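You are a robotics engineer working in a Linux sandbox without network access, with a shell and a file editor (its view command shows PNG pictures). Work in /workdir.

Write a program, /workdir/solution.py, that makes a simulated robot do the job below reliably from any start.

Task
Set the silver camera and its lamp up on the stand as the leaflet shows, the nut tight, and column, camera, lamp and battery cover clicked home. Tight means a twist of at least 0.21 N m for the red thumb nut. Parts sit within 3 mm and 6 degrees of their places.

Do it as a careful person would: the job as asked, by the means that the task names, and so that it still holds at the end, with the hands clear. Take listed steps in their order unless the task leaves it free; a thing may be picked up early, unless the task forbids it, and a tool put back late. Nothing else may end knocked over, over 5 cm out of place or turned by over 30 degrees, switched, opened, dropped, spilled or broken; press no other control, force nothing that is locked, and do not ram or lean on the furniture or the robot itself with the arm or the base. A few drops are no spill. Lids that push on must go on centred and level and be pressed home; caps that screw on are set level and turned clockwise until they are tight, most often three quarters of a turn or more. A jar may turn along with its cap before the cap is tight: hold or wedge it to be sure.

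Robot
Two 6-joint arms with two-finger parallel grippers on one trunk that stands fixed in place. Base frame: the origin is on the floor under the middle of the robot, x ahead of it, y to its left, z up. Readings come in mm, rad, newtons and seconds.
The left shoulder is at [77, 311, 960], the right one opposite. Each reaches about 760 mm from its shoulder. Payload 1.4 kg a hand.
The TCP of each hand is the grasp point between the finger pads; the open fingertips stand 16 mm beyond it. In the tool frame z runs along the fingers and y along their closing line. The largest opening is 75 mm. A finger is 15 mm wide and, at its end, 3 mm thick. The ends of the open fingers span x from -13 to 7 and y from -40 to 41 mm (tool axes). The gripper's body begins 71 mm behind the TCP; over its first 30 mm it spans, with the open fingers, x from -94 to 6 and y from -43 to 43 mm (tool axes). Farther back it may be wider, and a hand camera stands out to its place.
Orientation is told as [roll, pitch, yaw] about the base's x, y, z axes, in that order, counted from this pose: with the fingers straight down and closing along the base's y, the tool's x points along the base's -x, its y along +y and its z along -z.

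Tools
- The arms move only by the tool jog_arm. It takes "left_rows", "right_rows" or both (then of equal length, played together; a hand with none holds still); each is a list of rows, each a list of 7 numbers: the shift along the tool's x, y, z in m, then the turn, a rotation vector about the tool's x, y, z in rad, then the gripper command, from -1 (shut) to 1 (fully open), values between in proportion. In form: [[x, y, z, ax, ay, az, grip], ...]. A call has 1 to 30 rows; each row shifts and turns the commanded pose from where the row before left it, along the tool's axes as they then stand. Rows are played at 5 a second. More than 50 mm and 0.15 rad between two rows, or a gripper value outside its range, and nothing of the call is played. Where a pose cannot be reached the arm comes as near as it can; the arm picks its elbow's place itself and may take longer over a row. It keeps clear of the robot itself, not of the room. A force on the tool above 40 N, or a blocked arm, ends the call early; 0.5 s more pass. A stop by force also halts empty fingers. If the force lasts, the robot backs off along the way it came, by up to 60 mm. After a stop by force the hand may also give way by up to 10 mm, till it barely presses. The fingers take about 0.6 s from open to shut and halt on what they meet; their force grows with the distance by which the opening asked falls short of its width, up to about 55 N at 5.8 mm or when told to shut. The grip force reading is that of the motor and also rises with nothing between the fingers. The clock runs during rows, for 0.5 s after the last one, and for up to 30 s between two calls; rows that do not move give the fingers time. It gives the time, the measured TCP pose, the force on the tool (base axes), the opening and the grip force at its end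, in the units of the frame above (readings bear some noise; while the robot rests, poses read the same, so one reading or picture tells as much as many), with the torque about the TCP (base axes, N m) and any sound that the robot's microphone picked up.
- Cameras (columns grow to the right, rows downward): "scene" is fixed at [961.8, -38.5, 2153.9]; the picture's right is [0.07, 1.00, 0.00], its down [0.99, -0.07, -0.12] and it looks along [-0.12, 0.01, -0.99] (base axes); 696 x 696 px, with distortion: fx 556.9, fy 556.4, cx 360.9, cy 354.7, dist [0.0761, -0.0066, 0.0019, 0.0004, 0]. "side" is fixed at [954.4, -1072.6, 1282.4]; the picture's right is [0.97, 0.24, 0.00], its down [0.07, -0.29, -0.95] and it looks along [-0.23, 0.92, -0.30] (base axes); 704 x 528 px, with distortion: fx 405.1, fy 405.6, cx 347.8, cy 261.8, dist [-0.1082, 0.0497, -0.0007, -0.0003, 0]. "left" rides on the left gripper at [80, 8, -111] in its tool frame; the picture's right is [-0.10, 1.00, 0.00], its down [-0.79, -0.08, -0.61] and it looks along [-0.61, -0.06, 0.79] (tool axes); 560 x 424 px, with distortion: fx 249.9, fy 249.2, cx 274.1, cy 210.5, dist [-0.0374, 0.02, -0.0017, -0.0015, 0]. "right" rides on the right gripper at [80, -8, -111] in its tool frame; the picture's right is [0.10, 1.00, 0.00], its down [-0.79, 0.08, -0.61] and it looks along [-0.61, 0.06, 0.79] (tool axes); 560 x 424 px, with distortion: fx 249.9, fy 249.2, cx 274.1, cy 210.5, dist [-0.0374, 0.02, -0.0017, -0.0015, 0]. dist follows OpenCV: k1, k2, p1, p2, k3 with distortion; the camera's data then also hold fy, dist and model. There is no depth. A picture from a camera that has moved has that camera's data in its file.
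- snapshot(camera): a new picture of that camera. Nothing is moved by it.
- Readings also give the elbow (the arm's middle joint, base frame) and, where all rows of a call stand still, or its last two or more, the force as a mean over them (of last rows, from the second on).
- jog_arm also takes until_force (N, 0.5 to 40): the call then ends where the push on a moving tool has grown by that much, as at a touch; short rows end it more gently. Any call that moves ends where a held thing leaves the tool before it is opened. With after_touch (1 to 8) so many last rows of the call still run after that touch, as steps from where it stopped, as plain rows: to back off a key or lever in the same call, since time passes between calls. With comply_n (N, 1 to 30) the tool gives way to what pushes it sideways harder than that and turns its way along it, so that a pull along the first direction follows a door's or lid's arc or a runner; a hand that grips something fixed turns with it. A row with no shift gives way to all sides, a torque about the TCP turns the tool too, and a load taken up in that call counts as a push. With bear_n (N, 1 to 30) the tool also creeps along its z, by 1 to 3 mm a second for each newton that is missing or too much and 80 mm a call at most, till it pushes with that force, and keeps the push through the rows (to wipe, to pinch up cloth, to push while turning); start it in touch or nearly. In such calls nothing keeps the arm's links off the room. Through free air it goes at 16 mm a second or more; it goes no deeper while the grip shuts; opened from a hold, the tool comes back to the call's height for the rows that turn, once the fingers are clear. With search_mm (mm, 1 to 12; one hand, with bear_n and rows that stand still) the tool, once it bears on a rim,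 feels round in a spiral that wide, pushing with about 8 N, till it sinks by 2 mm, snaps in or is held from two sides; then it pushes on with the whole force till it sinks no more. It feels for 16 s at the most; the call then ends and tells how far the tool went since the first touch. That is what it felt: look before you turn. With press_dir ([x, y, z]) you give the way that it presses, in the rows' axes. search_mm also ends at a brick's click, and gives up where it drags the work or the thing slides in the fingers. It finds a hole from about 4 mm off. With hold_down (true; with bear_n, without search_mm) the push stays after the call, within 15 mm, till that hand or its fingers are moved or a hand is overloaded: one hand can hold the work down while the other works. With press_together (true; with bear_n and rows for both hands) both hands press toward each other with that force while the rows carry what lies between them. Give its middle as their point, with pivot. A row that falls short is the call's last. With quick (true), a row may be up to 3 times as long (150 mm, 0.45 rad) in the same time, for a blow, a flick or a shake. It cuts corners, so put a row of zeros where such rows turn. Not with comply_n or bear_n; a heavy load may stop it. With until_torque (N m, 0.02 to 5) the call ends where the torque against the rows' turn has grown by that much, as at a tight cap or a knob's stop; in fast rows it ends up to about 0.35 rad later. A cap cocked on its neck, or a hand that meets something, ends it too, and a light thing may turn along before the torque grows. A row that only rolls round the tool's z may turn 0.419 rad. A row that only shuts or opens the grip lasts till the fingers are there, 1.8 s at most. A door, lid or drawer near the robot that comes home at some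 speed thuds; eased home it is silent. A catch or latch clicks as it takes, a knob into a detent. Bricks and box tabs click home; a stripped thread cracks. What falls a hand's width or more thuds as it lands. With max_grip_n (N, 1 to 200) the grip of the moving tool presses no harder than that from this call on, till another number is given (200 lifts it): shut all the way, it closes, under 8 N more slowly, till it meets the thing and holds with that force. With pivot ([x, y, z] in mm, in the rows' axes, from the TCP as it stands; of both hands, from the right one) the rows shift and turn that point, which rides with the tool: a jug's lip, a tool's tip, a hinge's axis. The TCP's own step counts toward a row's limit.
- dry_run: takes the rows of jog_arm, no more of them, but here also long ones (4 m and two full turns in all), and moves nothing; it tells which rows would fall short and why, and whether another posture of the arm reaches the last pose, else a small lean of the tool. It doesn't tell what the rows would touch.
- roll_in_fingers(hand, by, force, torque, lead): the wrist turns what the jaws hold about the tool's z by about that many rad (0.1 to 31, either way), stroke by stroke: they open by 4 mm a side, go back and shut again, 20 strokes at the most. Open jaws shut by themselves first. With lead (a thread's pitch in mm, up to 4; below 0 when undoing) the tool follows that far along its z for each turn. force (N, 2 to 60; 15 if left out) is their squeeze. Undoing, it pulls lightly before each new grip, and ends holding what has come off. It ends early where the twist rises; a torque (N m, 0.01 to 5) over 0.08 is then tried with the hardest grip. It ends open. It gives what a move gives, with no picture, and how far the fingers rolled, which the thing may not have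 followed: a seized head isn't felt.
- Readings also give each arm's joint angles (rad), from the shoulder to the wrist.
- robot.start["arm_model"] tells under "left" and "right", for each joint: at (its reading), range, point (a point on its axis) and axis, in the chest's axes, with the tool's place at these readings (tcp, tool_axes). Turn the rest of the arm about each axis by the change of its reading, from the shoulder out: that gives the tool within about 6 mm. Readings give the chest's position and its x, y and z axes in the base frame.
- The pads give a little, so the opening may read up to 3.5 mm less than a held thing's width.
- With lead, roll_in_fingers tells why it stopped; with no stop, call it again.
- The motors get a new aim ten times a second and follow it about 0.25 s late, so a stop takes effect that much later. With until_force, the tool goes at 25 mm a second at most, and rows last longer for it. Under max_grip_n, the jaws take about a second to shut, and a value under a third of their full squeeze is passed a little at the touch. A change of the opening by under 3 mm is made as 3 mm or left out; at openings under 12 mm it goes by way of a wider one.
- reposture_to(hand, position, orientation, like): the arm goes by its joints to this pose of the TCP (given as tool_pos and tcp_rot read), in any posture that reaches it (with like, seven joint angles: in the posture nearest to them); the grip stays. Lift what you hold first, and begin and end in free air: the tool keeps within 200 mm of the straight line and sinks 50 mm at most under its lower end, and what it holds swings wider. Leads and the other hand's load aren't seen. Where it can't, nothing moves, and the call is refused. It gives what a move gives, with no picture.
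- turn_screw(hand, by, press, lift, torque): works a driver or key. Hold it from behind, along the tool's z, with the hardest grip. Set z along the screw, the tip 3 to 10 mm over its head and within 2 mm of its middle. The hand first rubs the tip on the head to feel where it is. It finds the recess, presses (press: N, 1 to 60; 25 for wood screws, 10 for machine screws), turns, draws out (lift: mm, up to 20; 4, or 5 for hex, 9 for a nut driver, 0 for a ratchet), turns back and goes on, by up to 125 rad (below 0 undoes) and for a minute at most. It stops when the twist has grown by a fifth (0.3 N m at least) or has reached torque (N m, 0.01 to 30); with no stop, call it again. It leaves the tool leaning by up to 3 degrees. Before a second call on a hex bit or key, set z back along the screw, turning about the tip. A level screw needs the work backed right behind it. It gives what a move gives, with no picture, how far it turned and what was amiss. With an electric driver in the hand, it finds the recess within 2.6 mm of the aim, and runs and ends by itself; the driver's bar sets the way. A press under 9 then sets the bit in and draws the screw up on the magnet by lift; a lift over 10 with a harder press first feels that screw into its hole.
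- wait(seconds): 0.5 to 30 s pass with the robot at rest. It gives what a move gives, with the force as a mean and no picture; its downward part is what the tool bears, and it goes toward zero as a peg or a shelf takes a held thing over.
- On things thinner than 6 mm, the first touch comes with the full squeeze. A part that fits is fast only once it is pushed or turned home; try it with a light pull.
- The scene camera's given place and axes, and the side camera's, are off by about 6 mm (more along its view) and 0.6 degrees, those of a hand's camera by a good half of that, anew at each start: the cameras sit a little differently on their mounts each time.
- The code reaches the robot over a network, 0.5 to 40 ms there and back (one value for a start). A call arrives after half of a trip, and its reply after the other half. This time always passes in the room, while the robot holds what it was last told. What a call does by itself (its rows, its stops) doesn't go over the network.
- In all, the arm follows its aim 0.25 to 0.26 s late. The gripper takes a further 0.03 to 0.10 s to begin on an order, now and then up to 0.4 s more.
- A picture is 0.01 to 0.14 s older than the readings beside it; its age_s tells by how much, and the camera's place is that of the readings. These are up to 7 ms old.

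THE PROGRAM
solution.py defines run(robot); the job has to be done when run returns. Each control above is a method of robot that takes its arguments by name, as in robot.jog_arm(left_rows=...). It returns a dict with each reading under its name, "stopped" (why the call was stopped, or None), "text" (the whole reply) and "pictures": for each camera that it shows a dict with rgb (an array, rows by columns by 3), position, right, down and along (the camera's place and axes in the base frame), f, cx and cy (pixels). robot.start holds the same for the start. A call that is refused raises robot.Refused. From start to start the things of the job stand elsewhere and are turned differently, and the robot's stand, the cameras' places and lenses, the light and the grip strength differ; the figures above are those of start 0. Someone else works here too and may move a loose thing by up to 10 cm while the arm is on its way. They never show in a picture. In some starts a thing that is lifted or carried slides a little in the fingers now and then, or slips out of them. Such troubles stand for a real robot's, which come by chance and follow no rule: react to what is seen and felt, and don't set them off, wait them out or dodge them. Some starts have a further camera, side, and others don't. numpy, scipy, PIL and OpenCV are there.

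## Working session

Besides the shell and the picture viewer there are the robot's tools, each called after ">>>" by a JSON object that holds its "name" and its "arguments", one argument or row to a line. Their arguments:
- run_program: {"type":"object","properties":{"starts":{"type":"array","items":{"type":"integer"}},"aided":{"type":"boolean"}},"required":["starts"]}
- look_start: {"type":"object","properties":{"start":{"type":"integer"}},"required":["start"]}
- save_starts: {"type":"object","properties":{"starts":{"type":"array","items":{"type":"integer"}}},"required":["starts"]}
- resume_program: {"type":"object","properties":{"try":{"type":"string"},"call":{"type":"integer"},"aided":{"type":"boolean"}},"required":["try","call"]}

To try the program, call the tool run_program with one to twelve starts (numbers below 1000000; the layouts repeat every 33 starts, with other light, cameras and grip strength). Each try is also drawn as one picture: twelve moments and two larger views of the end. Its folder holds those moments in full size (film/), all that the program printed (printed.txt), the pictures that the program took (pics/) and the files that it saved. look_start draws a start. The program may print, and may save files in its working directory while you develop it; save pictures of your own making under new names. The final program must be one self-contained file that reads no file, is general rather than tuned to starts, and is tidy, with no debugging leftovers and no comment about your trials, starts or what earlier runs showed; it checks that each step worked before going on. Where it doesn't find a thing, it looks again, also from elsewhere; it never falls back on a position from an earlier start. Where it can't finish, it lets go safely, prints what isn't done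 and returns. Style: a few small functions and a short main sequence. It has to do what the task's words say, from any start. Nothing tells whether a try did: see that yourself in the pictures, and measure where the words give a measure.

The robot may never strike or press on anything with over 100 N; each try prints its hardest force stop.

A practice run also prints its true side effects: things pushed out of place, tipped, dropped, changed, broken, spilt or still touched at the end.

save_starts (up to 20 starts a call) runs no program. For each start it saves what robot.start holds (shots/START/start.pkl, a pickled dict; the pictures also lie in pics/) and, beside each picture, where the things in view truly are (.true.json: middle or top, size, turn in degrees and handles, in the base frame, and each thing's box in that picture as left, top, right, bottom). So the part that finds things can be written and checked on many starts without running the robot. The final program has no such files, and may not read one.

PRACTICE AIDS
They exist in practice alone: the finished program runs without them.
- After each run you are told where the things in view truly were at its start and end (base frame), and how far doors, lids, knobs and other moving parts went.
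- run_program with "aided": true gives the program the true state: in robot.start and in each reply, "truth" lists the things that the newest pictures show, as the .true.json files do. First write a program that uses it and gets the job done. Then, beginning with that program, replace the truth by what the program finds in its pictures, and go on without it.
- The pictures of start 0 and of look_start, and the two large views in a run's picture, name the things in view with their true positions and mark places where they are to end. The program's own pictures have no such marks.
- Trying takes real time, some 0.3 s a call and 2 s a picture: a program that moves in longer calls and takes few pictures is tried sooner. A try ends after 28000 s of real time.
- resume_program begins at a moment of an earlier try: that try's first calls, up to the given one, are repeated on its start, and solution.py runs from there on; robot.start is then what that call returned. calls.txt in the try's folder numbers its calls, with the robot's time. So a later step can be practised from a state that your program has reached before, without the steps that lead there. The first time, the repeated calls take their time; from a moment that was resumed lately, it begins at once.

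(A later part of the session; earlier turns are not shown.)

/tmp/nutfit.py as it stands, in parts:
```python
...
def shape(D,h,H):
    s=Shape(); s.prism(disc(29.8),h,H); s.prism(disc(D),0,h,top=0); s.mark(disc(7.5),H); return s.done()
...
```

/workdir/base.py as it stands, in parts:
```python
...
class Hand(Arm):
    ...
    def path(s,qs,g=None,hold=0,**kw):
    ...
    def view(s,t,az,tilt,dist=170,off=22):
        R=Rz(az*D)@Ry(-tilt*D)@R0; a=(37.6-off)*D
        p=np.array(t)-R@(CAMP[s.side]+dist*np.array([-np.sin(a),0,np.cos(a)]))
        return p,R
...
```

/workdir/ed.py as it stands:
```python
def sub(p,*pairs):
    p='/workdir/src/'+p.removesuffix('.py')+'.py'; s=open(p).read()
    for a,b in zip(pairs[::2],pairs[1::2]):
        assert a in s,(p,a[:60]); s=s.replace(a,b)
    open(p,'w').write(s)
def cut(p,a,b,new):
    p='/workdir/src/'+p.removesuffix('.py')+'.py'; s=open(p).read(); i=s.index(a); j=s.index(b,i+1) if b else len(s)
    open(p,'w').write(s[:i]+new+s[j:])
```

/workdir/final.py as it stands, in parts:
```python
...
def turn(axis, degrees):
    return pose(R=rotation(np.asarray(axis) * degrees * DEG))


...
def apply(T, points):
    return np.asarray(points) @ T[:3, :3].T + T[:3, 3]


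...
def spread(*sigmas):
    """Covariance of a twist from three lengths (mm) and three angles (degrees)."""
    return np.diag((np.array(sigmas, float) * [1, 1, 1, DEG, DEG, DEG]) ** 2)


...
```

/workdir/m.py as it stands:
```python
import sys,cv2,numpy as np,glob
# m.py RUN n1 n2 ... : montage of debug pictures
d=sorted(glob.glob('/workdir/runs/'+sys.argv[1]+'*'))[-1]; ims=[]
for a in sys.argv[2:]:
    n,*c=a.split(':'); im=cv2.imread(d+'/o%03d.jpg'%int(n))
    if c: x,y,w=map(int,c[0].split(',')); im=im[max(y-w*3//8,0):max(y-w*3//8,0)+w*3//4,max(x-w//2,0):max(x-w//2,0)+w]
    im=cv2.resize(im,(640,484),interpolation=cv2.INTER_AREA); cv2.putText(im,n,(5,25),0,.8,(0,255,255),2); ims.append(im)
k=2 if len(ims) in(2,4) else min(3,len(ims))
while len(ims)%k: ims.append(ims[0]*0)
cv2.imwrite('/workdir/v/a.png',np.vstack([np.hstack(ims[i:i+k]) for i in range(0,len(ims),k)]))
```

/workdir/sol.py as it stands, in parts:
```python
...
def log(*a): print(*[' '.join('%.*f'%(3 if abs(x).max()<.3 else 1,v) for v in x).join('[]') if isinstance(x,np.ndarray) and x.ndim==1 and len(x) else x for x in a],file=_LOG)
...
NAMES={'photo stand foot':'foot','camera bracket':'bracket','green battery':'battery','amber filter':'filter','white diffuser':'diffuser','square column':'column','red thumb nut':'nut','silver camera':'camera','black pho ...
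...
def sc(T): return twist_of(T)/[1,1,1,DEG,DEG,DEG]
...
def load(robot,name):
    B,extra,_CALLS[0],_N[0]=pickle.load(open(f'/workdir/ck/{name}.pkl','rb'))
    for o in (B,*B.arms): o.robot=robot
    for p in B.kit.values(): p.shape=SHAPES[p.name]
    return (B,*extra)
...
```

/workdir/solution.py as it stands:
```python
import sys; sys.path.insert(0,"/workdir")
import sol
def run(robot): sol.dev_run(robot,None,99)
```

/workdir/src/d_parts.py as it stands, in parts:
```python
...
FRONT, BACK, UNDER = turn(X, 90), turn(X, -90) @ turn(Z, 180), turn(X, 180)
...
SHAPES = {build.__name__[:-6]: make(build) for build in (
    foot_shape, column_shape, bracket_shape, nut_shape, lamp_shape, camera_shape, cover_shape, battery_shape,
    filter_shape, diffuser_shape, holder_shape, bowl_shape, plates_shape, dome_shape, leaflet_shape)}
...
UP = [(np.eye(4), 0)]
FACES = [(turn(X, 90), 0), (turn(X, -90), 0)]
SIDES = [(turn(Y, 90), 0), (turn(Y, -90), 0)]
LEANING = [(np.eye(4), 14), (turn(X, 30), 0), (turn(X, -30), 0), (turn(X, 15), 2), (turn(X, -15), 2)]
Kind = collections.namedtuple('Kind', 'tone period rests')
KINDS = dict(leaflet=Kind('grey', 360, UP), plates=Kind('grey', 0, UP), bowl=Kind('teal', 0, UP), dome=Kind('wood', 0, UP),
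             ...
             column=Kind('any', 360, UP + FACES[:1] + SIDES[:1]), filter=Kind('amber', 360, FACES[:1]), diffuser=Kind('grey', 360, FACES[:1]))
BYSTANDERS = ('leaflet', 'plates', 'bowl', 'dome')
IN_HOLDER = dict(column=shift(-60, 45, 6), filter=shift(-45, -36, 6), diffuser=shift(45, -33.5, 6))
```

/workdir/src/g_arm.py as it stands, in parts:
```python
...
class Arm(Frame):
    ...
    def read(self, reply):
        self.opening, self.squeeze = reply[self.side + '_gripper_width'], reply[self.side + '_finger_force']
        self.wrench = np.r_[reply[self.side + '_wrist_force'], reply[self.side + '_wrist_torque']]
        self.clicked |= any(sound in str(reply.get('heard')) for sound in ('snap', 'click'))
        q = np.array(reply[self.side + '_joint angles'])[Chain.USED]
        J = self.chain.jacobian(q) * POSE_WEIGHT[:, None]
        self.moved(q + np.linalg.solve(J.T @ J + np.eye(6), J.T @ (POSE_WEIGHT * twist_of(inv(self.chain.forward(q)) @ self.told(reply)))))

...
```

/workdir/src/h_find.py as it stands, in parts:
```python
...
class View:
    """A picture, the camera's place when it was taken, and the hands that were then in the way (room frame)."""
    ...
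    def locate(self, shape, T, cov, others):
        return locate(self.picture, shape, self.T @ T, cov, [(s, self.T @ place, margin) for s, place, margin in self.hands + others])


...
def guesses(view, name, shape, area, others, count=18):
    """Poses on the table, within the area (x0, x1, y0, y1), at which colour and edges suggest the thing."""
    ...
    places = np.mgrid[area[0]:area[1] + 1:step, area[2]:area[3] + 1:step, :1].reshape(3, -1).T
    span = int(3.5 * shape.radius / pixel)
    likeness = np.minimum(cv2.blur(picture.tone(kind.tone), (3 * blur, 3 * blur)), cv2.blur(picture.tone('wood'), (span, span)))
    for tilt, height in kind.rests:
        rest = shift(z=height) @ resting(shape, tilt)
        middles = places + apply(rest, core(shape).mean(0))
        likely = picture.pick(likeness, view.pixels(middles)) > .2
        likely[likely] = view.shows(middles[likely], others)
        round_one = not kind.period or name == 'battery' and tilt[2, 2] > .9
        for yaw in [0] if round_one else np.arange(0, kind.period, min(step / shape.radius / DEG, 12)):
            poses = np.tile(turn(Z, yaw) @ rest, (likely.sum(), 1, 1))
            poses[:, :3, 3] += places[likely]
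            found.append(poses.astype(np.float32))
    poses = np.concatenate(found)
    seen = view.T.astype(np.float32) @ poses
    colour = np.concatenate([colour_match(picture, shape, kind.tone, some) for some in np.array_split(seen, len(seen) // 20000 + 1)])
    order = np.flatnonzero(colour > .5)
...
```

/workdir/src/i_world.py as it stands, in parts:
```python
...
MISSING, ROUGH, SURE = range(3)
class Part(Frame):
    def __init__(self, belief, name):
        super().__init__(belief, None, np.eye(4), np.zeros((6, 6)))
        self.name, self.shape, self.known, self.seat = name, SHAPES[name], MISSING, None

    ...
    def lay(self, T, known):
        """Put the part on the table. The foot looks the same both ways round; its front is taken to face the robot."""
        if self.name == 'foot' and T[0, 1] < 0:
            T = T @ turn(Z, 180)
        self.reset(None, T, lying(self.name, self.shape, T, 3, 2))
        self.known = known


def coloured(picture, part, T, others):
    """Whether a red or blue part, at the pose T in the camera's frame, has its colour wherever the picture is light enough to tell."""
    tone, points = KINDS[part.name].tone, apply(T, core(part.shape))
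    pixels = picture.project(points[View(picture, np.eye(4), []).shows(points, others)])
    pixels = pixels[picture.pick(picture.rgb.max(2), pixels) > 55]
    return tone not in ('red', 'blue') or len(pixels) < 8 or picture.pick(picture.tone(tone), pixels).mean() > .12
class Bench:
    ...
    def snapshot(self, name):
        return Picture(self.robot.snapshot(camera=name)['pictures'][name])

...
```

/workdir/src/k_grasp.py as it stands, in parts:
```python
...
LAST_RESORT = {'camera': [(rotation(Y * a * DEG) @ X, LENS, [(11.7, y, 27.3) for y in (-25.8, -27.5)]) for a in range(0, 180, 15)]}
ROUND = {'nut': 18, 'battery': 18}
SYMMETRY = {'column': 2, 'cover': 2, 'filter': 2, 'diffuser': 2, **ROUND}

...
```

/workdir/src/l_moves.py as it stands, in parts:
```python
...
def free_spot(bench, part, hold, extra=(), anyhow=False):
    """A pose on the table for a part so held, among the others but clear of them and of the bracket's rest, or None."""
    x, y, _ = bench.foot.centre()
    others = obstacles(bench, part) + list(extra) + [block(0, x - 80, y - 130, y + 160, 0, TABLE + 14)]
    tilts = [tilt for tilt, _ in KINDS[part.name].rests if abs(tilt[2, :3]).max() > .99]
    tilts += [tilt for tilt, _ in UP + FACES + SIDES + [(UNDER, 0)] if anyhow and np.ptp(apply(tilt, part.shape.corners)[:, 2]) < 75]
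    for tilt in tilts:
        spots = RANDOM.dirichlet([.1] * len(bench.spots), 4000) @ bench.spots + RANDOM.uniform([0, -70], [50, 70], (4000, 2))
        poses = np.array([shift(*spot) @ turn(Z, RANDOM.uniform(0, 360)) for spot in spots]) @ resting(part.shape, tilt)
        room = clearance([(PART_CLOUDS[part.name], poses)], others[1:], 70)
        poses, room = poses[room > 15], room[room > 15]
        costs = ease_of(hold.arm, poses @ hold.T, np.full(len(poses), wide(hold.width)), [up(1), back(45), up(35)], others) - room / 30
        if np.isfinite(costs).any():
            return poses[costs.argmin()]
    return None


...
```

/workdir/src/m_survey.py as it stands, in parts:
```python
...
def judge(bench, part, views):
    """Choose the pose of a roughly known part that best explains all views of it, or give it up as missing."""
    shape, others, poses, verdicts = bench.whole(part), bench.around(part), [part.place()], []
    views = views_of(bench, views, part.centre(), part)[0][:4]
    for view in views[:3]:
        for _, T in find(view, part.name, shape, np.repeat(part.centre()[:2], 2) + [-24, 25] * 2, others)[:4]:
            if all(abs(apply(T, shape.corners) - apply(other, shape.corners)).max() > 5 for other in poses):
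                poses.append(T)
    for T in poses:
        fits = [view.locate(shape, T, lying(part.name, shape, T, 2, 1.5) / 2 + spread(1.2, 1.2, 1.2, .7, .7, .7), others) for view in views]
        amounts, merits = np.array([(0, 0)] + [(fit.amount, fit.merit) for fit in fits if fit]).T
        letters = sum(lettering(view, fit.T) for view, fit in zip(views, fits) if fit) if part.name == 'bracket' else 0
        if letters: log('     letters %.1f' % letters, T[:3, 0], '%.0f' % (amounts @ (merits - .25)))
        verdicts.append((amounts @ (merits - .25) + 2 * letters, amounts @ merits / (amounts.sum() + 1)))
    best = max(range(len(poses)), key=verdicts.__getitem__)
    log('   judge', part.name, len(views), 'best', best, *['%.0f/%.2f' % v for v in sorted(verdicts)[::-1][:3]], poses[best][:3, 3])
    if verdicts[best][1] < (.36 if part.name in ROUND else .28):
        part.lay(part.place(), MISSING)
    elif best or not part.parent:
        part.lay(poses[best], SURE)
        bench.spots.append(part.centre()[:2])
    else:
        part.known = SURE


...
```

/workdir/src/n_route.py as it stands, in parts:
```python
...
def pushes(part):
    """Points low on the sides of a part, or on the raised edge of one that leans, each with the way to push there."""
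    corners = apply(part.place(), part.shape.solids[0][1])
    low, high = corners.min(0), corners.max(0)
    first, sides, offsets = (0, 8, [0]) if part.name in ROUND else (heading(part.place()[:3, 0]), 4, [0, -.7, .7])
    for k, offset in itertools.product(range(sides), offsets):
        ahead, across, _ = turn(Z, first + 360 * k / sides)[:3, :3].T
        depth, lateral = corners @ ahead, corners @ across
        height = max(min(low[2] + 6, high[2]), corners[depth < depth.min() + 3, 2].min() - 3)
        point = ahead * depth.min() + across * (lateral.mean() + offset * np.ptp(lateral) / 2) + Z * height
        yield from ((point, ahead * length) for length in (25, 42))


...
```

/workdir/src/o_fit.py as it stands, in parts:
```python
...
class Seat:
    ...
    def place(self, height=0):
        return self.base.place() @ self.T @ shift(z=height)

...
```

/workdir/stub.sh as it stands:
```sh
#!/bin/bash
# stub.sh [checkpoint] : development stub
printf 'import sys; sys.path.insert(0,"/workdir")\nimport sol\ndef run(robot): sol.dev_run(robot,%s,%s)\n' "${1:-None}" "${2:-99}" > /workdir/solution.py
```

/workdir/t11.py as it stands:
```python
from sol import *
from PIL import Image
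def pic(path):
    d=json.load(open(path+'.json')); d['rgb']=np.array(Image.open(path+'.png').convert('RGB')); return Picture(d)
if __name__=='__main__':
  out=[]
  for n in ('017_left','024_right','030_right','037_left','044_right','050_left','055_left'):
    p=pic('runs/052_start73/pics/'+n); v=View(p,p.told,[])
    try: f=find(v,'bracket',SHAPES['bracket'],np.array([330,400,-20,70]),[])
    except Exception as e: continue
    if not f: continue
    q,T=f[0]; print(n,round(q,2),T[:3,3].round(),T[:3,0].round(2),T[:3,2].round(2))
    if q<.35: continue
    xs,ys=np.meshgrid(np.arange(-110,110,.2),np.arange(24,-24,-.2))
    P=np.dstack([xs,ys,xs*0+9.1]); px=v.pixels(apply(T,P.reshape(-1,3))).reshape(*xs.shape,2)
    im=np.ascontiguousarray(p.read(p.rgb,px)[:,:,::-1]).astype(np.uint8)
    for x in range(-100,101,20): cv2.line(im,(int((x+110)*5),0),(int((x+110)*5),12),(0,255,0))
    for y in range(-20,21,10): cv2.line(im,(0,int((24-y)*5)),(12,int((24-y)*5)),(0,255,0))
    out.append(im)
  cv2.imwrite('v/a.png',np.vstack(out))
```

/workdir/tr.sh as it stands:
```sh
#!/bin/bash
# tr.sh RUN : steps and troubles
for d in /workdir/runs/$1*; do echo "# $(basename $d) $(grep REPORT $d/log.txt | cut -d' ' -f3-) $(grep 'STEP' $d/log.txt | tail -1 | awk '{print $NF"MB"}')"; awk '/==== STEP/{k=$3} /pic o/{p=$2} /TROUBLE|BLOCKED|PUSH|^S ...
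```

```bash
cd /workdir && python - <<'E'
from ed import *
sub('n_route.py','''max(min(low[2] + 6, high[2]), corners''','''max(min(max(low[2], TABLE) + 6, high[2]), corners''')
E
N=40 ./tr.sh 052_start70 | cut -c1-110; grep "found camera\|judge camera\|DOUBT camera" runs/052_start70/log.txt | awk '{$1=$1};1' | cut -c1-90 | sed -n '1,40p'
```

```text
# 052_start70 off [ 2. -9.] calls 43 pics 10 750MB
  s4 o075 BLOCKED [1.7 3.2 -27.8 0.6 0.3 0.7] [-4.5 -2.5 -2.2]
  s4 o077 BLOCKED [0.2 3.9 -28.4 -0.6 0.6 0.5] [-4.4 -0.9 0.9]
  s7 o196 cover is held awkwardly call 1149
  s7 o222 STOP stopped in row 12 (right hand): the arm was blocked; the commanded pose is now the me
  s7 o224 STOP stopped in row 12 (right hand): the arm was blocked; the commanded pose is now the me
  s10 o339 camera is not found call 1769
  s10 o369 camera is not found call 1879
  s10 o399 camera is not found call 1997
  s10 o429 camera is not found call 2103
  s10 o456 camera is not found call 2211
  s10 o486 camera is not found call 2324
  s10 o515 camera is not found call 2437
  s10 o544 camera is not found call 2547
  s10 o544 END call 2549 22:46:22
found camera 0.70 [584.3 221.2 788.7]
judge camera 4 best 0 386/0.75 293/0.67 146/0.47 [584.4 220.3 788.7]
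DOUBT camera
found camera 0.66 [628.2 162.9 788.7]
judge camera 4 best 4 16/0.27 10/0.26 -0/0.25 [631.9 156.3 788.7]
found camera 0.18 [489.3 36.9 788.7]
judge camera 4 best 0 -55/0.19 -84/0.14 -88/0.13 [489.2 36.8 788.7]
found camera 0.16 [492.3 54.2 788.7]
judge camera 4 best 0 -64/0.19 -80/0.15 -81/0.15 [492.3 54.2 788.7]
found camera 0.27 [275.0 331.4 760.0]
judge camera 4 best 0 -166/0.04 [275.0 331.1 760.0]
found camera 0.25 [266.5 -331.9 760.0]
judge camera 4 best 0 -139/0.09 [266.6 -331.5 760.0]
found camera 0.66 [628.4 163.0 788.7]
judge camera 4 best 6 18/0.27 16/0.27 6/0.26 [671.5 203.4 788.7]
found camera 0.21 [464.3 -13.7 788.9]
judge camera 4 best 4 -170/0.11 -181/0.06 -194/0.05 [448.3 11.3 788.7]
found camera 0.27 [310.6 -284.8 760.0]
judge camera 3 best 4 -92/0.11 -115/0.10 -126/0.08 [324.4 -269.4 760.0]
found camera 0.28 [224.9 349.3 760.0]
judge camera 4 best 1 -114/0.10 -118/0.10 -145/0.08 [235.4 360.6 760.0]
found camera 0.26 [230.1 -343.5 760.0]
judge camera 4 best 2 -73/0.12 -110/0.11 -118/0.10 [229.2 -340.3 760.0]
found camera 0.13 [508.7 -30.8 760.0]
judge camera 4 best 1 -155/0.08 -203/0.06 -203/0.04 [498.8 -15.8 760.0]
found camera 0.15 [384.0 -493.6 788.8]
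judge camera 4 best 4 -105/0.15 -105/0.15 -113/0.15 [361.6 -471.0 760.0]
found camera 0.66 [628.4 162.9 788.7]
judge camera 4 best 5 17/0.27 13/0.27 6/0.26 [631.9 156.2 788.7]
found camera 0.20 [463.2 -17.2 788.8]
judge camera 4 best 2 -172/0.10 -176/0.10 -180/0.06 [504.9 8.5 788.7]
found camera 0.25 [320.2 -250.6 760.0]
judge camera 3 best 3 -97/0.09 -106/0.09 -113/0.08 [304.5 -233.2 760.0]
found camera 0.28 [223.9 350.0 760.0]
judge camera 4 best 1 -112/0.10 -118/0.10 -145/0.08 [234.9 361.9 760.0]
found camera 0.21 [338.4 -518.2 788.7]
judge camera 4 best 0 -107/0.16 [337.5 -518.5 788.8]
found camera 0.18 [338.2 -391.5 760.0]
judge camera 4 best 1 -38/0.21 -64/0.18 -80/0.14 [392.1 -373.6 788.6]
found camera 0.18 [338.2 -391.5 760.0]
```

```bash
cd /workdir && grep -n -B14 -m1 "judge camera 4 best 4 16" runs/052_start70/log.txt | awk '{$1=$1};1' | cut -c1-110 | grep -v "go \|jog_arm"
```

```text
689- fit bracket True q 0.60 n 173 s 0.8 [0.068 -0.191 -0.145 0.024 -0.051 0.033]
690- fit column True q 0.67 n 57 s 0.3 [0.072 0.004 0.015 -0.016 0.023 0.002]
691- fit nut True q 0.61 n 27 s 0.2 [-0.002 0.038 0.043 -0.004 0.001 -0.004]
692- pic o096 call 716
695- group foot q 0.49 n 663 s 0.6 [-0.4 0.4 0.2 0.0 -0.0 0.0]
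696- fit lamp True q 0.41 n 63 s 0.2 [0.014 0.084 -0.013 -0.029 0.001 0.000]
697- fit diffuser True q 0.48 n 46 s 0.2 [0.011 0.017 0.008 -0.033 0.002 -0.025]
698- fit filter True q 0.40 n 43 s 0.2 [-0.025 -0.013 0.023 0.026 0.001 0.030]
699- fit bracket True q 0.63 n 37 s 0.4 [-0.035 0.000 0.078 0.002 0.047 -0.002]
700- fit column True q 0.59 n 33 s 0.0 [-0.016 0.004 0.002 -0.004 -0.002 0.001]
701- fit nut True q 0.54 n 29 s 0.2 [0.006 0.051 0.052 -0.000 -0.009 0.001]
702- pic o097 call 721
703: judge camera 4 best 4 16/0.27 10/0.26 -0/0.25 [631.9 156.3 788.7]
```

```bash
cd /workdir && rm -f v/a.png; python m.py 052_start70 94 95 96 97
```

```text
(no output)
```

View /workdir/v/a.png

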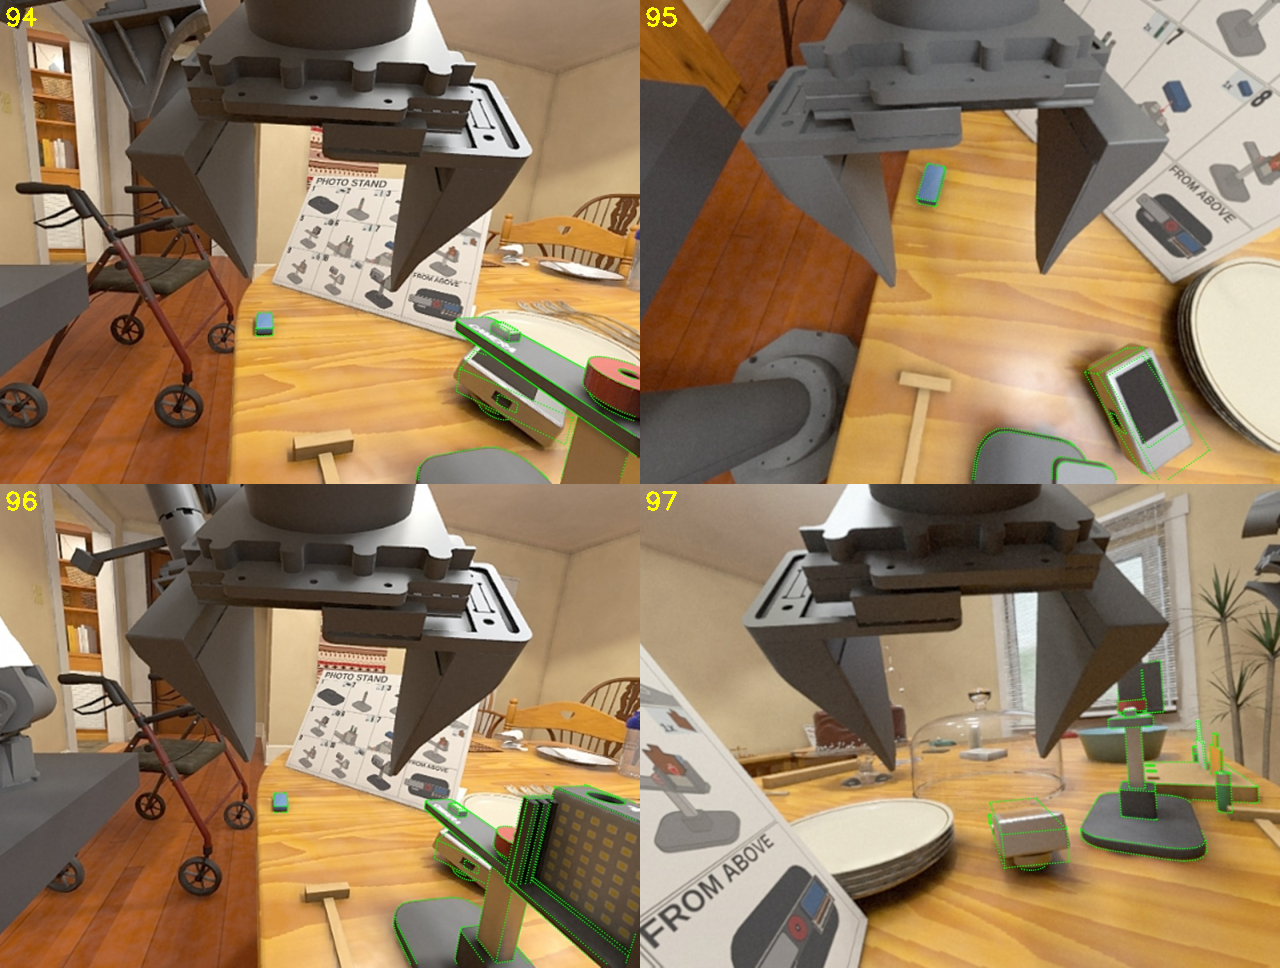

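```bash
cd /workdir && grep -n "KINDS\|find(\|find_all(\|guesses(" src/*.py sol.py p2.py | cut -c1-170; grep "pic o09[57]" runs/052_start70/log.txt; ls runs/052_start70/pics | grep "^7[012].*png" | tr '\n' ' '
```

```text
src/d_parts.py:122:KINDS = dict(leaflet=Kind('grey', 360, UP), plates=Kind('grey', 0, UP), bowl=Kind('teal', 0, UP), dome=Kind('wood', 0, UP),
src/h_find.py:76:def guesses(view, name, shape, area, others, count=18):
src/h_find.py:78:    kind, picture, found = KINDS[name], view.picture, []
src/h_find.py:114:def find(view, name, shape, area, others):
src/h_find.py:117:    for T, cov in guesses(view, name, shape, area, others):
src/h_find.py:121:            colour = colour_match(view.picture, shape, KINDS[name].tone, fit.T[None])[0]
src/h_find.py:126:def find_all(view, wanted, area, others):
src/h_find.py:131:            offers[part] = (find(view, part.name, wanted[part], area, others) + [(0, None)])[0]
src/i_world.py:38:    tone, points = KINDS[part.name].tone, apply(T, core(part.shape))
src/l_moves.py:169:    tilts = [tilt for tilt, _ in KINDS[part.name].rests if abs(tilt[2, :3]).max() > .99]
src/m_survey.py:21:        bench.scenery += [(SHAPES[name], T) for score, T in find(view, name, SHAPES[name], ROOM_AREA, bench.around())[:1] if score > .3]
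src/m_survey.py:28:        for part, (score, T) in find_all(view, wanted, area, bench.around(*wanted)).items():
src/m_survey.py:97:        for _, T in find(view, part.name, shape, np.repeat(part.centre()[:2], 2) + [-24, 25] * 2, others)[:4]:
p2.py:8:        for n in BYSTANDERS: out+=[(n,T) for q,T in find(view,n,SHAPES[n],ROOM_AREA,[(SHAPES[m],T,1) for m,T in out])[:1] if q>.3]
p2.py:9:        F=find(view,'foot',SHAPES['foot'],WORK_AREA,[(SHAPES[m],T,1) for m,T in out])[0][1]; off=pose(truth_poses(s)['foot'][:3,3]-F[:3,3])
  pic o095 call 710
  pic o097 call 721
709_left.png 710_right.png 720_left.png 721_right.png 726_scene.png 729_left.png 
```

```bash
cd /workdir && python - <<'E'
from ed import *
cut('d_parts.py','''Kind = collections''','''BYSTANDERS =''','''TIPPED = [(turn(Y, -17.5) @ turn(X, 90), 0)]
OVERTURNED = [(UNDER, 0)]
Kind = collections.namedtuple('Kind', 'name tone period rests')
KINDS = {kind[0]: Kind(*kind) for kind in (
    ('leaflet', 'grey', 360, UP), ('plates', 'grey', 0, UP), ('bowl', 'teal', 0, UP), ('dome', 'wood', 0, UP),
    ('foot', 'dark', 360, UP), ('holder', 'wood', 360, UP), ('bracket', 'grey', 360, UP + LEANING),
    ('lamp', 'dark', 360, UP + FACES), ('camera', 'grey', 360, UP + FACES + TIPPED), ('cover', 'blue', 360, UP + OVERTURNED + FACES[:1]),
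    ('nut', 'red', 360, UP), ('battery', 'green', 360, UP + FACES[:1]),
    ('column', 'any', 360, UP + FACES[:1] + SIDES[:1]), ('filter', 'amber', 360, FACES[:1]), ('diffuser', 'grey', 360, FACES[:1]))}
AFTER_A_FALL = dict(lamp=SIDES + OVERTURNED, camera=SIDES + OVERTURNED, nut=FACES[:1] + OVERTURNED,
                    bracket=FACES + OVERTURNED + [(turn(X, 150), 0), (turn(X, -150), 0)])
ROUND = {'nut': 18, 'battery': 18}
''')
sub('k_grasp.py',"ROUND = {'nut': 18, 'battery': 18}\n",'')
sub('h_find.py','def guesses(view, name, shape','def guesses(view, kind, shape','kind, picture, found = KINDS[name], view.picture, []','name, picture, found = kind.name, view.picture, []',
"name == 'battery' and tilt[2, 2] > .9","name in ROUND and abs(tilt[2, 2]) > .9",
'def find(view, name, shape','def find(view, kind, shape','guesses(view, name, shape','guesses(view, kind, shape','KINDS[name].tone, fit.T','kind.tone, fit.T','find(view, part.name, wanted','find(view, part.kind, wanted')
sub('m_survey.py','find(view, name, SHAPES','find(view, KINDS[name], SHAPES','find(view, part.name, shape','find(view, part.kind, shape')
sub('i_world.py','KINDS[part.name].tone','part.kind.tone','self.name, self.shape, self.known, self.seat = name, SHAPES[name], MISSING, None','self.name, self.shape, self.kind, self.known, self.seat = name, SHAPES[name], KINDS[name], MISSING, None',
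'''        self.known = known

''','''        self.known = known

    def lose(self):
        """The part has fallen; it may lie anywhere and on any side."""
        self.kind = self.kind._replace(rests=KINDS[self.name].rests + AFTER_A_FALL.get(self.name, []))
        self.lay(self.place(), MISSING)

''')
sub('l_moves.py','''    part.lay(part.place(), MISSING)
    arm.held = None''','''    part.lose()
    arm.held = None''','UP + FACES + SIDES + [(UNDER, 0)] if anyhow','UP + FACES + SIDES + OVERTURNED if anyhow')
sub('o_fit.py','''        part.lay(part.place(), MISSING)
''','''        part.lose()
''')
s=open('sol.py').read().replace("for p in B.kit.values(): p.shape=SHAPES[p.name]","for p in B.kit.values(): p.shape=SHAPES[p.name]; p.kind=getattr(p,'kind',KINDS[p.name])"); open('sol.py','w').write(s)
s=open('p2.py').read().replace("find(view,n,","find(view,KINDS[n],").replace("find(view,'foot',","find(view,KINDS['foot'],"); open('p2.py','w').write(s)
E
cat > t13.py <<'E'
from t11 import *
for n in ('710_right','721_right','709_left'):
    p=pic('runs/052_start70/pics/'+n); v=View(p,p.told,[]); line=n
    for a in (0,14,15.5,17,18.5,20):
        k=KINDS['camera']._replace(rests=[(turn(Y,-a)@turn(X,90),0)])
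        f=find(v,k,SHAPES['camera'],np.array([600,700,130,230]),[])
        if f:
            T=f[0][1]; fit=v.locate(SHAPES['camera'],T,spread(3,3,3,3,3,3),[]); line+=' %g:%.2f/%.2f(%.1f)'%(a,f[0][0],fit.quality,np.degrees(np.arcsin((inv(v.T)@fit.T)[2,0])))
    print(line)
E
python t13.py
```

```text
710_right 0:0.33/0.43(-0.6) 14:0.41/0.48(14.7) 15.5:0.41/0.48(16.0) 17:0.41/0.48(16.5) 18.5:0.41/0.45(18.2) 20:0.38/0.42(20.2)
721_right 0:0.30/0.34(0.1) 14:0.37/0.49(14.6) 15.5:0.38/0.50(15.8) 17:0.37/0.40(17.2) 18.5:0.36/0.39(19.3) 20:0.36/0.38(20.0)
709_left
```

```bash
cd /workdir && sed -i 's/turn(Y, -17.5)/turn(Y, -15.5)/' src/d_parts.py && for d in runs/051* runs/052*; do echo "# $(basename $d) $(awk '/==== STEP 7/{p=1} /==== STEP 8/{p=0} p' $d/log.txt | awk '/ROUTE/{print "R["$(NF-7),$(NF-6),$(NF-5),$(NF-4),$(NF-3),$(NF-2),$(NF-1),$NF"]"} /slide/{s=$4} /^  press/{if(s!=""){printf "s%s ",s; s=""}; printf "p"} /click/{printf "CLICK "} /TROUBLE/{printf "T "} /seated/{printf "seated%s%s%s ",$(NF-5),","$(NF-4)","$(NF-3),","$NF}' | tr '\n' ' ')"; done | cut -c1-330
```

```text
# 051_start2 R[right 58.0 [-0.0 -4.0 11.3] [-0.0 -1.0 0.0]] s3.8 pps3.7 pps3.7 ps1.4 pseated[-0.0,0.1,-0.3,0.3] T R[left 58.0 [-0.0 -4.0 11.3] [-0.0 -1.0 0.0]] s4.5 ps3.2 pseated[0.1,-0.3,-0.4,2.0] 
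# 051_start20 R[right 58.0 [0.0 0.0 11.3] [0.0 0.7 -0.7]] s1.1 pseated[-0.1,0.1,-0.7,0.3] 
# 051_start33 R[right 58.0 [0.0 4.0 11.3] [0.0 -1.0 0.0]] s4.3 pps4.5 pps1.6 pseated[-0.1,-1.1,0.1,-2.6] T R[left 58.0 [0.0 -4.0 11.3] [0.0 -1.0 0.0]] s1.4 pseated[-0.2,-0.1,-0.1,0.6] 
# 051_start45 R[left 58.0 [0.0 0.0 11.3] [-0.0 -0.7 -0.7]] s0.9 pseated[-0.0,-0.1,-0.8,-0.4] 
# 051_start51 R[right 58.0 [0.0 4.0 9.3] [0.0 -1.0 0.0]] s4.1 pps1.2 pps2.7 pps0.3 ppseated[0.4,0.4,-0.1,-0.5] T R[right 58.0 [0.0 -4.0 11.3] [0.0 -1.0 0.0]] s0.7 pseated[0.2,0.5,-1.1,0.7] 
# 051_start53 R[right 58.0 [0.0 0.0 11.3] [0.0 1.0 0.0]] T R[right 58.0 [0.1 -1.5 10.7] [-0.0 1.0 0.1]] s1.3 pseated[-0.2,-0.4,-0.5,1.9] 
# 052_start67 R[left 58.0 [0.0 0.0 11.3] [0.0 -0.7 -0.7]] s1.1 pseated[-0.1,-0.0,-0.6,0.3] 
# 052_start69 R[left 26.0 [-16.0 0.0 11.3] [1.0 -0.0 -0.3]] s1.5 pseated[0.1,-0.1,-0.6,0.1] 
# 052_start70 R[right 58.0 [0.0 -4.0 11.3] [0.0 1.0 0.1]] T R[right 58.0 [0.0 4.0 11.3] [0.0 1.0 0.0]] s2.7 pps3.8 ppps3.8 pps0.4 ppseated[-0.1,-0.5,0.3,-0.2] pseated[0.3,-0.3,-0.2,-4.9] 
# 052_start71 R[right 58.0 [0.0 -4.0 9.3] [0.0 1.0 0.0]] s3.8 pps3.0 pps0.5 pseated[-0.1,-0.8,-1.2,-0.3] 
# 052_start72 R[left 26.0 [-16.0 0.0 11.3] [-0.4 0.0 -0.9]] s1.8 pseated[0.6,-0.1,-0.4,0.8] 
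# 052_start73 
```

```bash
cd /workdir && sed -n 60,185p src/g_arm.py
```

```text
    def jacobian(self):
        J = adjoint(inv(self.T)) @ self.parent.jacobian()
        J[:, self.slot] += self.J
        return J

    def solve(self, T):
        """The readings at which the tool would truly be at T, and their distance from the limits."""
        q, slack = self.chain.solve(inv(self.parent.place()) @ T)
        q = q - (self.angles - self.q)
        return q, np.minimum(slack, np.minimum(q - self.chain.range[:, 0], self.chain.range[:, 1] - q).min(-1))

    def pose_at(self, q):
        return self.parent.place() @ self.chain.forward(q + self.angles - self.q)

    def rows(self, aims):
        poses = self.chain.forward(np.vstack([self.aim, aims]))
        return [[*map(float, twist_of(inv(a) @ b) * [.001, .001, .001, 1, 1, 1]), float(self.grip)] for a, b in zip(poses, poses[1:])]

    def command(self, aims, hold=1, **options):
        """Play joint aims as rows, splitting those that are too long."""
        fine, last = [], self.aim
        for aim in np.clip(aims, *(self.chain.range + [.004, -.004]).T):
            step = twist_of(inv(self.chain.forward(last)) @ self.chain.forward(aim))
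            count = int(max(np.linalg.norm(step[:3]) / 44, np.linalg.norm(step[3:]) / .13)) + 1
            fine += list(np.linspace(last, aim, count + 1)[1:])
            last = aim
        fine += [last] * hold
        for i in range(0, len(fine), 30):
            reply = self.play(self.rows(fine[i:i + 30]), fine[i:i + 30][-1], **options)
            if reply['stopped'] or 'reach' in reply['text']:
                break
        return reply

    def play(self, rows, aim, **options):
        """Play rows that end at the aim. A stop sets the aims of both arms to where the arms are."""
        reply = self.robot.jog_arm(**{self.side + '_rows': rows}, **options)
        self.aim = aim
        for arm in (self, self.other):
            arm.read(reply)
            if reply['stopped'] or arm is self and 'reach' in reply['text']:
                if arm is self: log('STOP', reply['stopped'], [l for l in reply['text'].split('\n') if 'reach' in l])
                arm.aim = arm.q
        return reply

    def effort(self, force, at=np.eye(4)):
        """How far the aims must lead to push with this force (N, room axes) at the frame `at` of the tool."""
        J = adjoint(inv(at)) @ self.chain.jacobian(self.angles)
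        return J[:3].T @ (self.place() @ at)[:3, :3].T @ force / 1000 / STIFFNESS

    def neutral(self):
        """The lead that just carries the load."""
        lead = np.array([0, -.003, 0, 0, 0, 0])
        if self.held:
            lead += self.effort(Z * WEIGHT[self.held.name], inv(self.place()) @ self.held.place() @ pose(self.held.shape.middle))
        return lead

    def follow(self, postures, push=np.zeros(3), **options):
        """Go through postures, each aim leading by what the joint's friction will hold back."""
        aims, last, neutral = [], self.q, self.neutral() + self.effort(push)
        lead = np.clip(self.aim - self.q - neutral, -self.lag, self.lag)
        for q in postures:
            lead = np.clip(lead + 8 * (q - last), -self.lag, self.lag)
            aims.append(q + lead + neutral)
            last = q
        return self.command(aims, **options)

    def aim_for(self, goal, at, force):
        """The aim that leads the frame `at` toward a near goal, pushing with the force as well."""
        q = self.solve(goal @ inv(at))[0]
        return q + self.lag * np.tanh((q - self.q) / .002) + self.neutral() + self.effort(np.array(force, float), at)

    def bear(self, goal, at, force, rows=3):
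        return self.command(np.linspace(self.aim, self.aim_for(goal, at, force), rows + 1)[1:])

    def line(self, T, step=25, **options):
        start = self.place()
        way = twist_of(inv(start) @ T)
        count = int(max(np.linalg.norm(way[:3]), 220 * np.linalg.norm(way[3:])) / step) + 1
        return self.follow(self.solve(np.array([blend(start, T, s) for s in np.linspace(0, 1, count + 1)[1:]]))[0], **options)

    def set_grip(self, opening, **options):
        self.grip = np.clip(opening / 37.5 - 1, -1, 1)
        return self.command([self.aim], hold=3, **options)

    def close_gently(self, width):
        """Narrow the fingers, a few millimetres a row, until they just touch a thing of this width."""
        grips = np.arange(width - .5, self.opening - 2, 3.5)[::-1] / 37.5 - 1
        if len(grips) and width > 12:
            self.grip = grips[-1]
            self.play([[0] * 6 + [float(grip)] for grip in grips], self.aim)

    def doubt(self, degrees):
        """Allow that the joints stand so much farther from their readings than was believed."""
        self.loosen(np.diag([0] * 18 + [(degrees * DEG) ** 2] * 6))

    def settle(self, goal, at=np.eye(4), tolerance=(1, 1, 1.5, 1.5, 1.5, 1), tries=6):
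        """Bring the frame `at` of the tool onto the goal, using the stickiest joints least."""
        scale = 1 / (np.array(tolerance) * [1, 1, 1, DEG, DEG, DEG])
        leads = {way: self.neutral() + way * self.lag for way in (1, -1)}
        for k in range(tries + 1):
            error = twist_of(inv(self.place() @ at) @ goal) * scale
            if abs(error).max() < 1 or k == tries:
                log('     settled', k, error / scale / [1, 1, 1, DEG, DEG, DEG], *(['q', self.q * 100, 'lead', (self.aim - self.q - self.neutral()) * 1000, self.wrench] if abs(error).max() > 2.5 else []))
                return abs(error).max() < 1
            J = adjoint(inv(at)) @ self.chain.jacobian(self.angles) * scale[:, None]
            options = []
            for moving in list(itertools.product((0, 1), repeat=6))[1:]:
                used = J * moving
                step = np.linalg.solve(used.T @ used + np.eye(6) * 300, used.T @ error)
                options.append((((error - used @ step) ** 2).sum() + ((used * JUMP) ** 2).sum(), step))
            step, before = min(options, key=lambda option: option[0])[1], self.q
            lead = np.where(step > 0, leads[1], np.where(step < 0, leads[-1], (leads[1] + leads[-1]) / 2))
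            self.command(np.linspace(self.q + lead, self.q + step + lead, 3)[1:], hold=0)
            if VERBOSE: log('       dq', (self.q - before) * 1000, 'want', step * 1000, 'lead', (self.aim - self.q - self.neutral()) * 1000, self.wrench[:3])
            for way in (1, -1):
                stuck = abs(self.q - before) < .0015
                leads[way] += (way * step > 0) * np.where(stuck, step + way * .002, .8 * (before + step - self.q))

    def resync(self):
        """Rows are relative, so the robot's aim drifts from ours; set both to where the arm is."""
        told = self.chain.forward(self.q) @ FINGERS_DOWN
        with contextlib.suppress(self.robot.Refused):
            reply = self.robot.reposture_to(hand=self.side, position=told[:3, 3].tolist(), like=np.insert(self.q, 2, 0).tolist(),
                                            orientation=Rotation.from_matrix(told[:3, :3]).as_euler('xyz').tolist())
            self.aim = self.q
            self.read(reply)
```

```bash
cd /workdir && for r in 052_start71 051_start33 051_start51 052_start70; do echo "# $r"; awk '/==== STEP 7/{p=1} /==== STEP 8/{p=0} p' runs/$r/log.txt | awk '/slide|feel|lower/{s=$0; n=1} /^  press/{ if(n){print s; n=0}; l=$0; pr=1; next} {if(pr&&!/jog_arm/){print l; pr=0}} /click/{print "   CLICK"}' | sed 's/^ *//; s/-0\.0/0/g' | cut -c1-100 | head -12; done
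```

```text
# 052_start71
slide [0.9 0.1 3.8 0.5 0.6 -0.1] [-3.2 -2.1 2.8]
press 23 [0.5 -0.1 1.6] [0 -0.5 4.0 1.3 1.0 0.5]
slide [-0.3 -0.1 3.0 0.5 0.6 0.0] [-1.0 -1.8 2.2]
press 23 [-1.0 0.2 0.4] [0.0 -0.9 3.3 1.4 1.5 0.1]
slide [-1.3 2.1 0.5 0.2 0.5 -1.1] [-2.8 0.5 1.4]
press 18 [-8.1 -5.2 3.9] [-1.3 1.3 -1.6 0.5 0.8 -2.2]
# 051_start33
slide [1.0 0.0 4.3 -0.8 -0.8 0.0] [-0.6 -0.3 2.6]
press 23 [0.9 1.4 0.4] [-0.7 -0.2 4.6 -1.7 -0.2 -0.1]
slide [-0.2 -0.8 4.5 -0.4 -0.4 0.1] [3.9 1.9 2.1]
press 23 [-0.7 -0.6 0.9] [0.2 -0.2 4.7 -1.0 0.1 0.2]
slide [-1.8 -2.3 1.6 -0.6 0 -1.1] [0.4 0.8 -1.4]
press 18 [-6.2 -3.2 3.5] [-1.5 -2.5 0.9 -1.0 0.7 -1.8]
slide [-0.8 0.4 1.4 -0.3 0.2 0] [0.1 0.7 1.3]
press 18 [0.1 -0.7 1.2] [-0.7 -0.4 -0.1 -0.6 -0.7 -0.2]
# 051_start51
slide [-0.1 -0.2 4.1 -0.5 -0.5 -0.1] [0.3 1.0 2.7]
press 23 [0.3 1.8 0.7] [-1.4 0 4.1 -1.1 -0.4 -0.1]
slide [0.5 -0.4 1.2 -0.3 -0.2 0] [-2.2 -2.8 1.3]
press 23 [1.1 1.8 2.4] [0.9 0.1 3.7 -1.3 -0.4 0.3]
slide [0.8 -0.6 2.7 -0.7 -0.9 -0.2] [-1.1 -0.4 4.5]
press 23 [-0.5 -1.9 4.0] [2.9 1.2 0.2 -0.8 0.1 -0.1]
slide [2.6 -0.1 0.3 -0.5 -0.2 -0.3] [-2.3 -1.4 5.6]
press 23 [-3.8 -2.1 3.9] [3.6 -0.2 -0.1 -1.1 0.2 -1.2]
slide [-0.1 0.7 0.7 -0.1 -0.1 0] [-4.1 -3.3 1.1]
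press 18 [-1.1 0.5 0.1] [0.3 0.7 -0.2 -0.3 0 0.1]
# 052_start70
slide [1.9 0.5 2.7 -1.2 -1.2 0.3] [1.4 1.1 0.5]
press 23 [0.1 0.6 1.8] [0.7 0.4 2.9 -0.1 0.6 0.5]
slide [-1.4 0.1 3.8 0.7 0.7 0.1] [0.0 -0.5 2.7]
press 27 [1.1 1.4 0.9] [-0.5 -0.1 3.9 1.5 0.8 -0.1]
slide [-0.7 0.1 3.8 0.4 0.4 0.1] [-0.7 -0.5 2.1]
press 23 [-0.2 0.7 1.5] [2.4 2.9 3.7 1.0 0.6 -0.3]
slide [-0.2 2.3 0.4 0.7 0.5 -0.5] [-0.2 0.0 4.3]
press 23 [-6.3 -2.9 2.6] [-0.2 3.6 0.4 1.0 -0.1 -1.2]
press 18 [2.9 -1.1 3.5] 
```

```bash
cd /workdir && cat >> sol.py <<'E'
def tell(B,seat,label):
    B.robot.snapshot(camera='scene'); t={NAMES.get(x['name']):x for x in (B.robot.truth or [])}
    if seat.part.name in t and seat.base.name in t:
        a,b=t[seat.part.name],t[seat.base.name]; d=turn(Z,-b['yaw'])[:3,:3]@(np.array(a['centre'])-b['centre'])+seat.base.shape.middle-apply(seat.T,seat.part.shape.middle)
        log('  TRUTH',label,inv(seat.T)[:3,:3]@d,'yaw',a['yaw']-b['yaw'],'tilt',a['tilt'],'| believed',sc(inv(seat.place())@seat.part.place()))
if os.path.exists('/workdir/TELL'):
    _sd,_lu=slide_down,line_up
    def slide_down(arm,seat,h):
        r=_sd(arm,seat,h); tell(_B[0],seat,'slid'); return r
    def line_up(B,arm,seat,h,look):
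        _B[:]=[B]; r=_lu(B,arm,seat,h,look)
        if look: tell(B,seat,'lined')
        return r
    _B=[]
E
touch TELL; grep CHECKPOINT runs/052_start71/log.txt | grep "_7 "; grep CHECKPOINT runs/052_start70/log.txt | grep "_7 "; ./stub.sh "'052_%d_7'%start_no()" 7; cat solution.py
```

```text
CHECKPOINT 052_71_7 call 815
CHECKPOINT 052_70_7 call 1006
import sys; sys.path.insert(0,"/workdir")
import sol
def run(robot): sol.dev_run(robot,'052_%d_7'%start_no(),7)
```

>>> {"name": "resume_program", "arguments": {
  "try": "052_start71",
  "call": 815,
  "aided": true
}}

```text
start 71: the program crashed; ended at 1346 s after 0 calls; force stops 0; side effects: none; picture: runs/053_start71/film.png
truly, at the start (base frame, mm): photo stand foot middle [588.0, 41.0, 782.0], turned -96.0 degrees; camera bracket middle [430.0, 60.0, 782.0], turned -89.0 degrees; green battery middle [423.0, -334.0, 785.0], turned -82.0 degrees; green battery middle [397.0, -174.0, 785.0], turned -1.0 degrees; amber filter middle [470.0, -136.0, 807.0], turned -81.0 degrees; white diffuser middle [487.0, -224.0, 816.0], turned -81.0 degrees; square column middle [548.0, -108.0, 831.0], turned -81.0 degrees; red thumb nut middle [420.0, 234.0, 768.0], turned -126.0 degrees; silver camera middle [611.0, 251.0, 782.0], turned -179.0 degrees; black photo lamp middle [506.0, 244.0, 784.0], turned 74.0 degrees; blue battery cover middle [398.0, 368.0, 766.0], turned 117.0 degrees; camera parts holder middle [513.0, -174.0, 771.0], turned -81.0 degrees; bracket rest middle [430.0, 60.0, 767.0], turned -89.0 degrees; photo stand leaflet middle [658.0, 532.0, 893.0], turned -51.0 degrees
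truly, at the end (base frame, mm): photo stand foot middle [588.0, 41.0, 782.0], turned -96.0 degrees; camera bracket middle [588.0, 41.0, 891.0], turned -94.0 degrees; green battery middle [582.0, -34.0, 944.0], turned 26.0 degrees; green battery middle [584.0, -4.0, 944.0], turned -57.0 degrees; amber filter middle [470.0, -136.0, 807.0], turned -81.0 degrees; white diffuser middle [487.0, -224.0, 816.0], turned -81.0 degrees; square column middle [588.0, 41.0, 837.0], turned -96.0 degrees; red thumb nut middle [588.0, 41.0, 900.0], turned -144.0 degrees; silver camera middle [611.0, 251.0, 782.0], turned -179.0 degrees; black photo lamp middle [575.0, -18.0, 926.0], turned -94.0 degrees; blue battery cover middle [398.0, 368.0, 766.0], turned 117.0 degrees; bracket rest middle [430.0, 60.0, 767.0], turned -89.0 degrees; camera parts holder middle [513.0, -175.0, 771.0], turned -81.0 degrees; glass cake dome middle [820.0, -80.0, 862.0], turned 0.0 degrees; side plate middle [810.0, 240.0, 789.0], turned -25.0 degrees; side plate middle [810.0, 240.0, 782.0], turned 2.0 degrees
Traceback (most recent call last):
  File "solution.py", line 3, in run
    def run(robot): sol.dev_run(robot,'052_%d_7'%start_no(),7)
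                                                 ^^^^^^^^
NameError: name 'start_no' is not defined
```

```bash
cd /workdir && ./stub.sh "'052_%d_7'%sol.start_no()" 7
```

```text
(no output)
```

>>> {"name": "resume_program", "arguments": {
  "try": "052_start71",
  "call": 815,
  "aided": true
}}

```text
start 71: the program ran to its end; ended at 1792 s after 314 calls; force stops 0; side effects: none; picture: runs/054_start71/film.png
truly, at the start (base frame, mm): photo stand foot middle [588.0, 41.0, 782.0], turned -96.0 degrees; camera bracket middle [430.0, 60.0, 782.0], turned -89.0 degrees; green battery middle [423.0, -334.0, 785.0], turned -82.0 degrees; green battery middle [397.0, -174.0, 785.0], turned -1.0 degrees; amber filter middle [470.0, -136.0, 807.0], turned -81.0 degrees; white diffuser middle [487.0, -224.0, 816.0], turned -81.0 degrees; square column middle [548.0, -108.0, 831.0], turned -81.0 degrees; red thumb nut middle [420.0, 234.0, 768.0], turned -126.0 degrees; silver camera middle [611.0, 251.0, 782.0], turned -179.0 degrees; black photo lamp middle [506.0, 244.0, 784.0], turned 74.0 degrees; blue battery cover middle [398.0, 368.0, 766.0], turned 117.0 degrees; camera parts holder middle [513.0, -174.0, 771.0], turned -81.0 degrees; bracket rest middle [430.0, 60.0, 767.0], turned -89.0 degrees; photo stand leaflet middle [658.0, 532.0, 893.0], turned -51.0 degrees
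truly, at the end (base frame, mm): photo stand foot middle [588.0, 41.0, 782.0], turned -96.0 degrees; camera bracket middle [588.0, 41.0, 891.0], turned -94.0 degrees; green battery middle [583.0, -34.0, 944.0], turned 30.0 degrees; green battery middle [585.0, -4.0, 944.0], turned -61.0 degrees; amber filter middle [470.0, -136.0, 807.0], turned -81.0 degrees; white diffuser middle [487.0, -224.0, 816.0], turned -81.0 degrees; square column middle [588.0, 41.0, 837.0], turned -96.0 degrees; red thumb nut middle [588.0, 41.0, 900.0], turned -144.0 degrees; silver camera middle [611.0, 251.0, 782.0], turned -179.0 degrees; black photo lamp middle [574.0, -18.0, 926.0], turned -94.0 degrees; blue battery cover middle [583.0, -19.0, 968.0], turned -96.0 degrees; camera parts holder middle [513.0, -175.0, 771.0], turned -81.0 degrees; blue washing bowl middle [590.0, -430.0, 801.0], turned 0.0 degrees; bracket rest middle [430.0, 60.0, 767.0], turned -89.0 degrees
Trouble: the cover is held awkwardly.
Trouble: no way to press on the cover.
Trouble: no way to press on the cover.
```

```bash
cd /workdir && grep "TRUTH\|ROUTE\|click\|watch\|seated" runs/054*/log.txt | cut -c1-150
```

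```text
ROUTE cover 2.85 left 26.0 [0.0 0.0 11.3] [-0.1 0.0 -1.0] right 58.0 [0.0 0.0 11.3] [0.0 -1.0 0.1]
ROUTE cover 2.36 right 58.0 [0.2 2.9 7.8] [-0.0 -1.0 0.3] left 26.0 [0.0 0.0 11.3] [0.3 0.0 1.0] right 58.0 [0.0 -4.0 11.3] [0.0 -1.0 0.0]
  watch 146 seen 0.75 across 0.85 [-120.0 186.3 -20.1]
  TRUTH lined [0.2 6.1 9.2] yaw 0.0 tilt 6 | believed [-0.3 -0.1 11.5 0.1 -0.4 -0.1]
  TRUTH lined [-0.8 6.1 7.2] yaw 0.0 tilt 6 | believed [-0.0 0.8 10.2 0.5 0.3 0.1]
  TRUTH lined [0.3 5.1 9.2] yaw 0.0 tilt 7 | believed [0.4 -0.3 11.6 0.1 -0.2 0.1]
  TRUTH lined [-1.6 4.0 8.2] yaw 0.0 tilt 7 | believed [-0.4 0.0 10.2 0.5 0.0 0.4]
  TRUTH slid [-2.6 2.9 2.2] yaw 0.0 tilt 8 | believed [-0.7 -0.7 4.3 -0.6 -0.7 -0.1]
  seated cover [True, True] [-0.2 1.3 -1.3 -0.1 1.2 0.7]
ROUTE cover 1.53 right 58.0 [0.0 -4.0 11.3] [0.0 -1.0 0.0]
  watch 147 seen 0.62 across 0.97 [-41.0 225.4 -39.9]
  TRUTH lined [-0.4 1.1 11.2] yaw -1.0 tilt 7 | believed [-0.2 0.2 11.1 0.3 -0.2 -0.2]
  TRUTH slid [1.6 0.2 4.2] yaw -1.0 tilt 8 | believed [1.3 -0.6 3.9 -0.6 -0.6 0.2]
  TRUTH lined [-0.4 0.1 12.2] yaw -1.0 tilt 7 | believed [-0.1 -0.1 12.1 -1.1 0.1 0.2]
  TRUTH slid [0.6 0.1 3.2] yaw -1.0 tilt 6 | believed [-0.0 -0.5 3.6 -0.5 -0.5 -0.1]
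  TRUTH lined [2.8 -1.7 18.2] yaw -1.0 tilt 8 | believed [3.9 -1.6 17.2 -2.1 -0.6 -0.4]
  TRUTH lined [0.6 0.1 13.2] yaw -1.0 tilt 7 | believed [0.4 0.0 11.9 -2.0 -0.6 -0.6]
  TRUTH slid [2.7 -0.7 2.2] yaw -1.0 tilt 6 | believed [2.7 -1.0 0.3 -0.6 -1.4 -0.3]
  TRUTH lined [-0.4 0.1 8.2] yaw -1.0 tilt 3 | believed [-0.9 1.1 7.4 -0.1 0.8 -0.7]
  TRUTH slid [-0.4 0.1 2.2] yaw -2.0 tilt 3 | believed [0.3 -0.4 1.6 0.0 -0.7 -1.3]
  seated cover [True, True] [-0.1 0.2 -0.4 0.7 1.2 -1.2]
```

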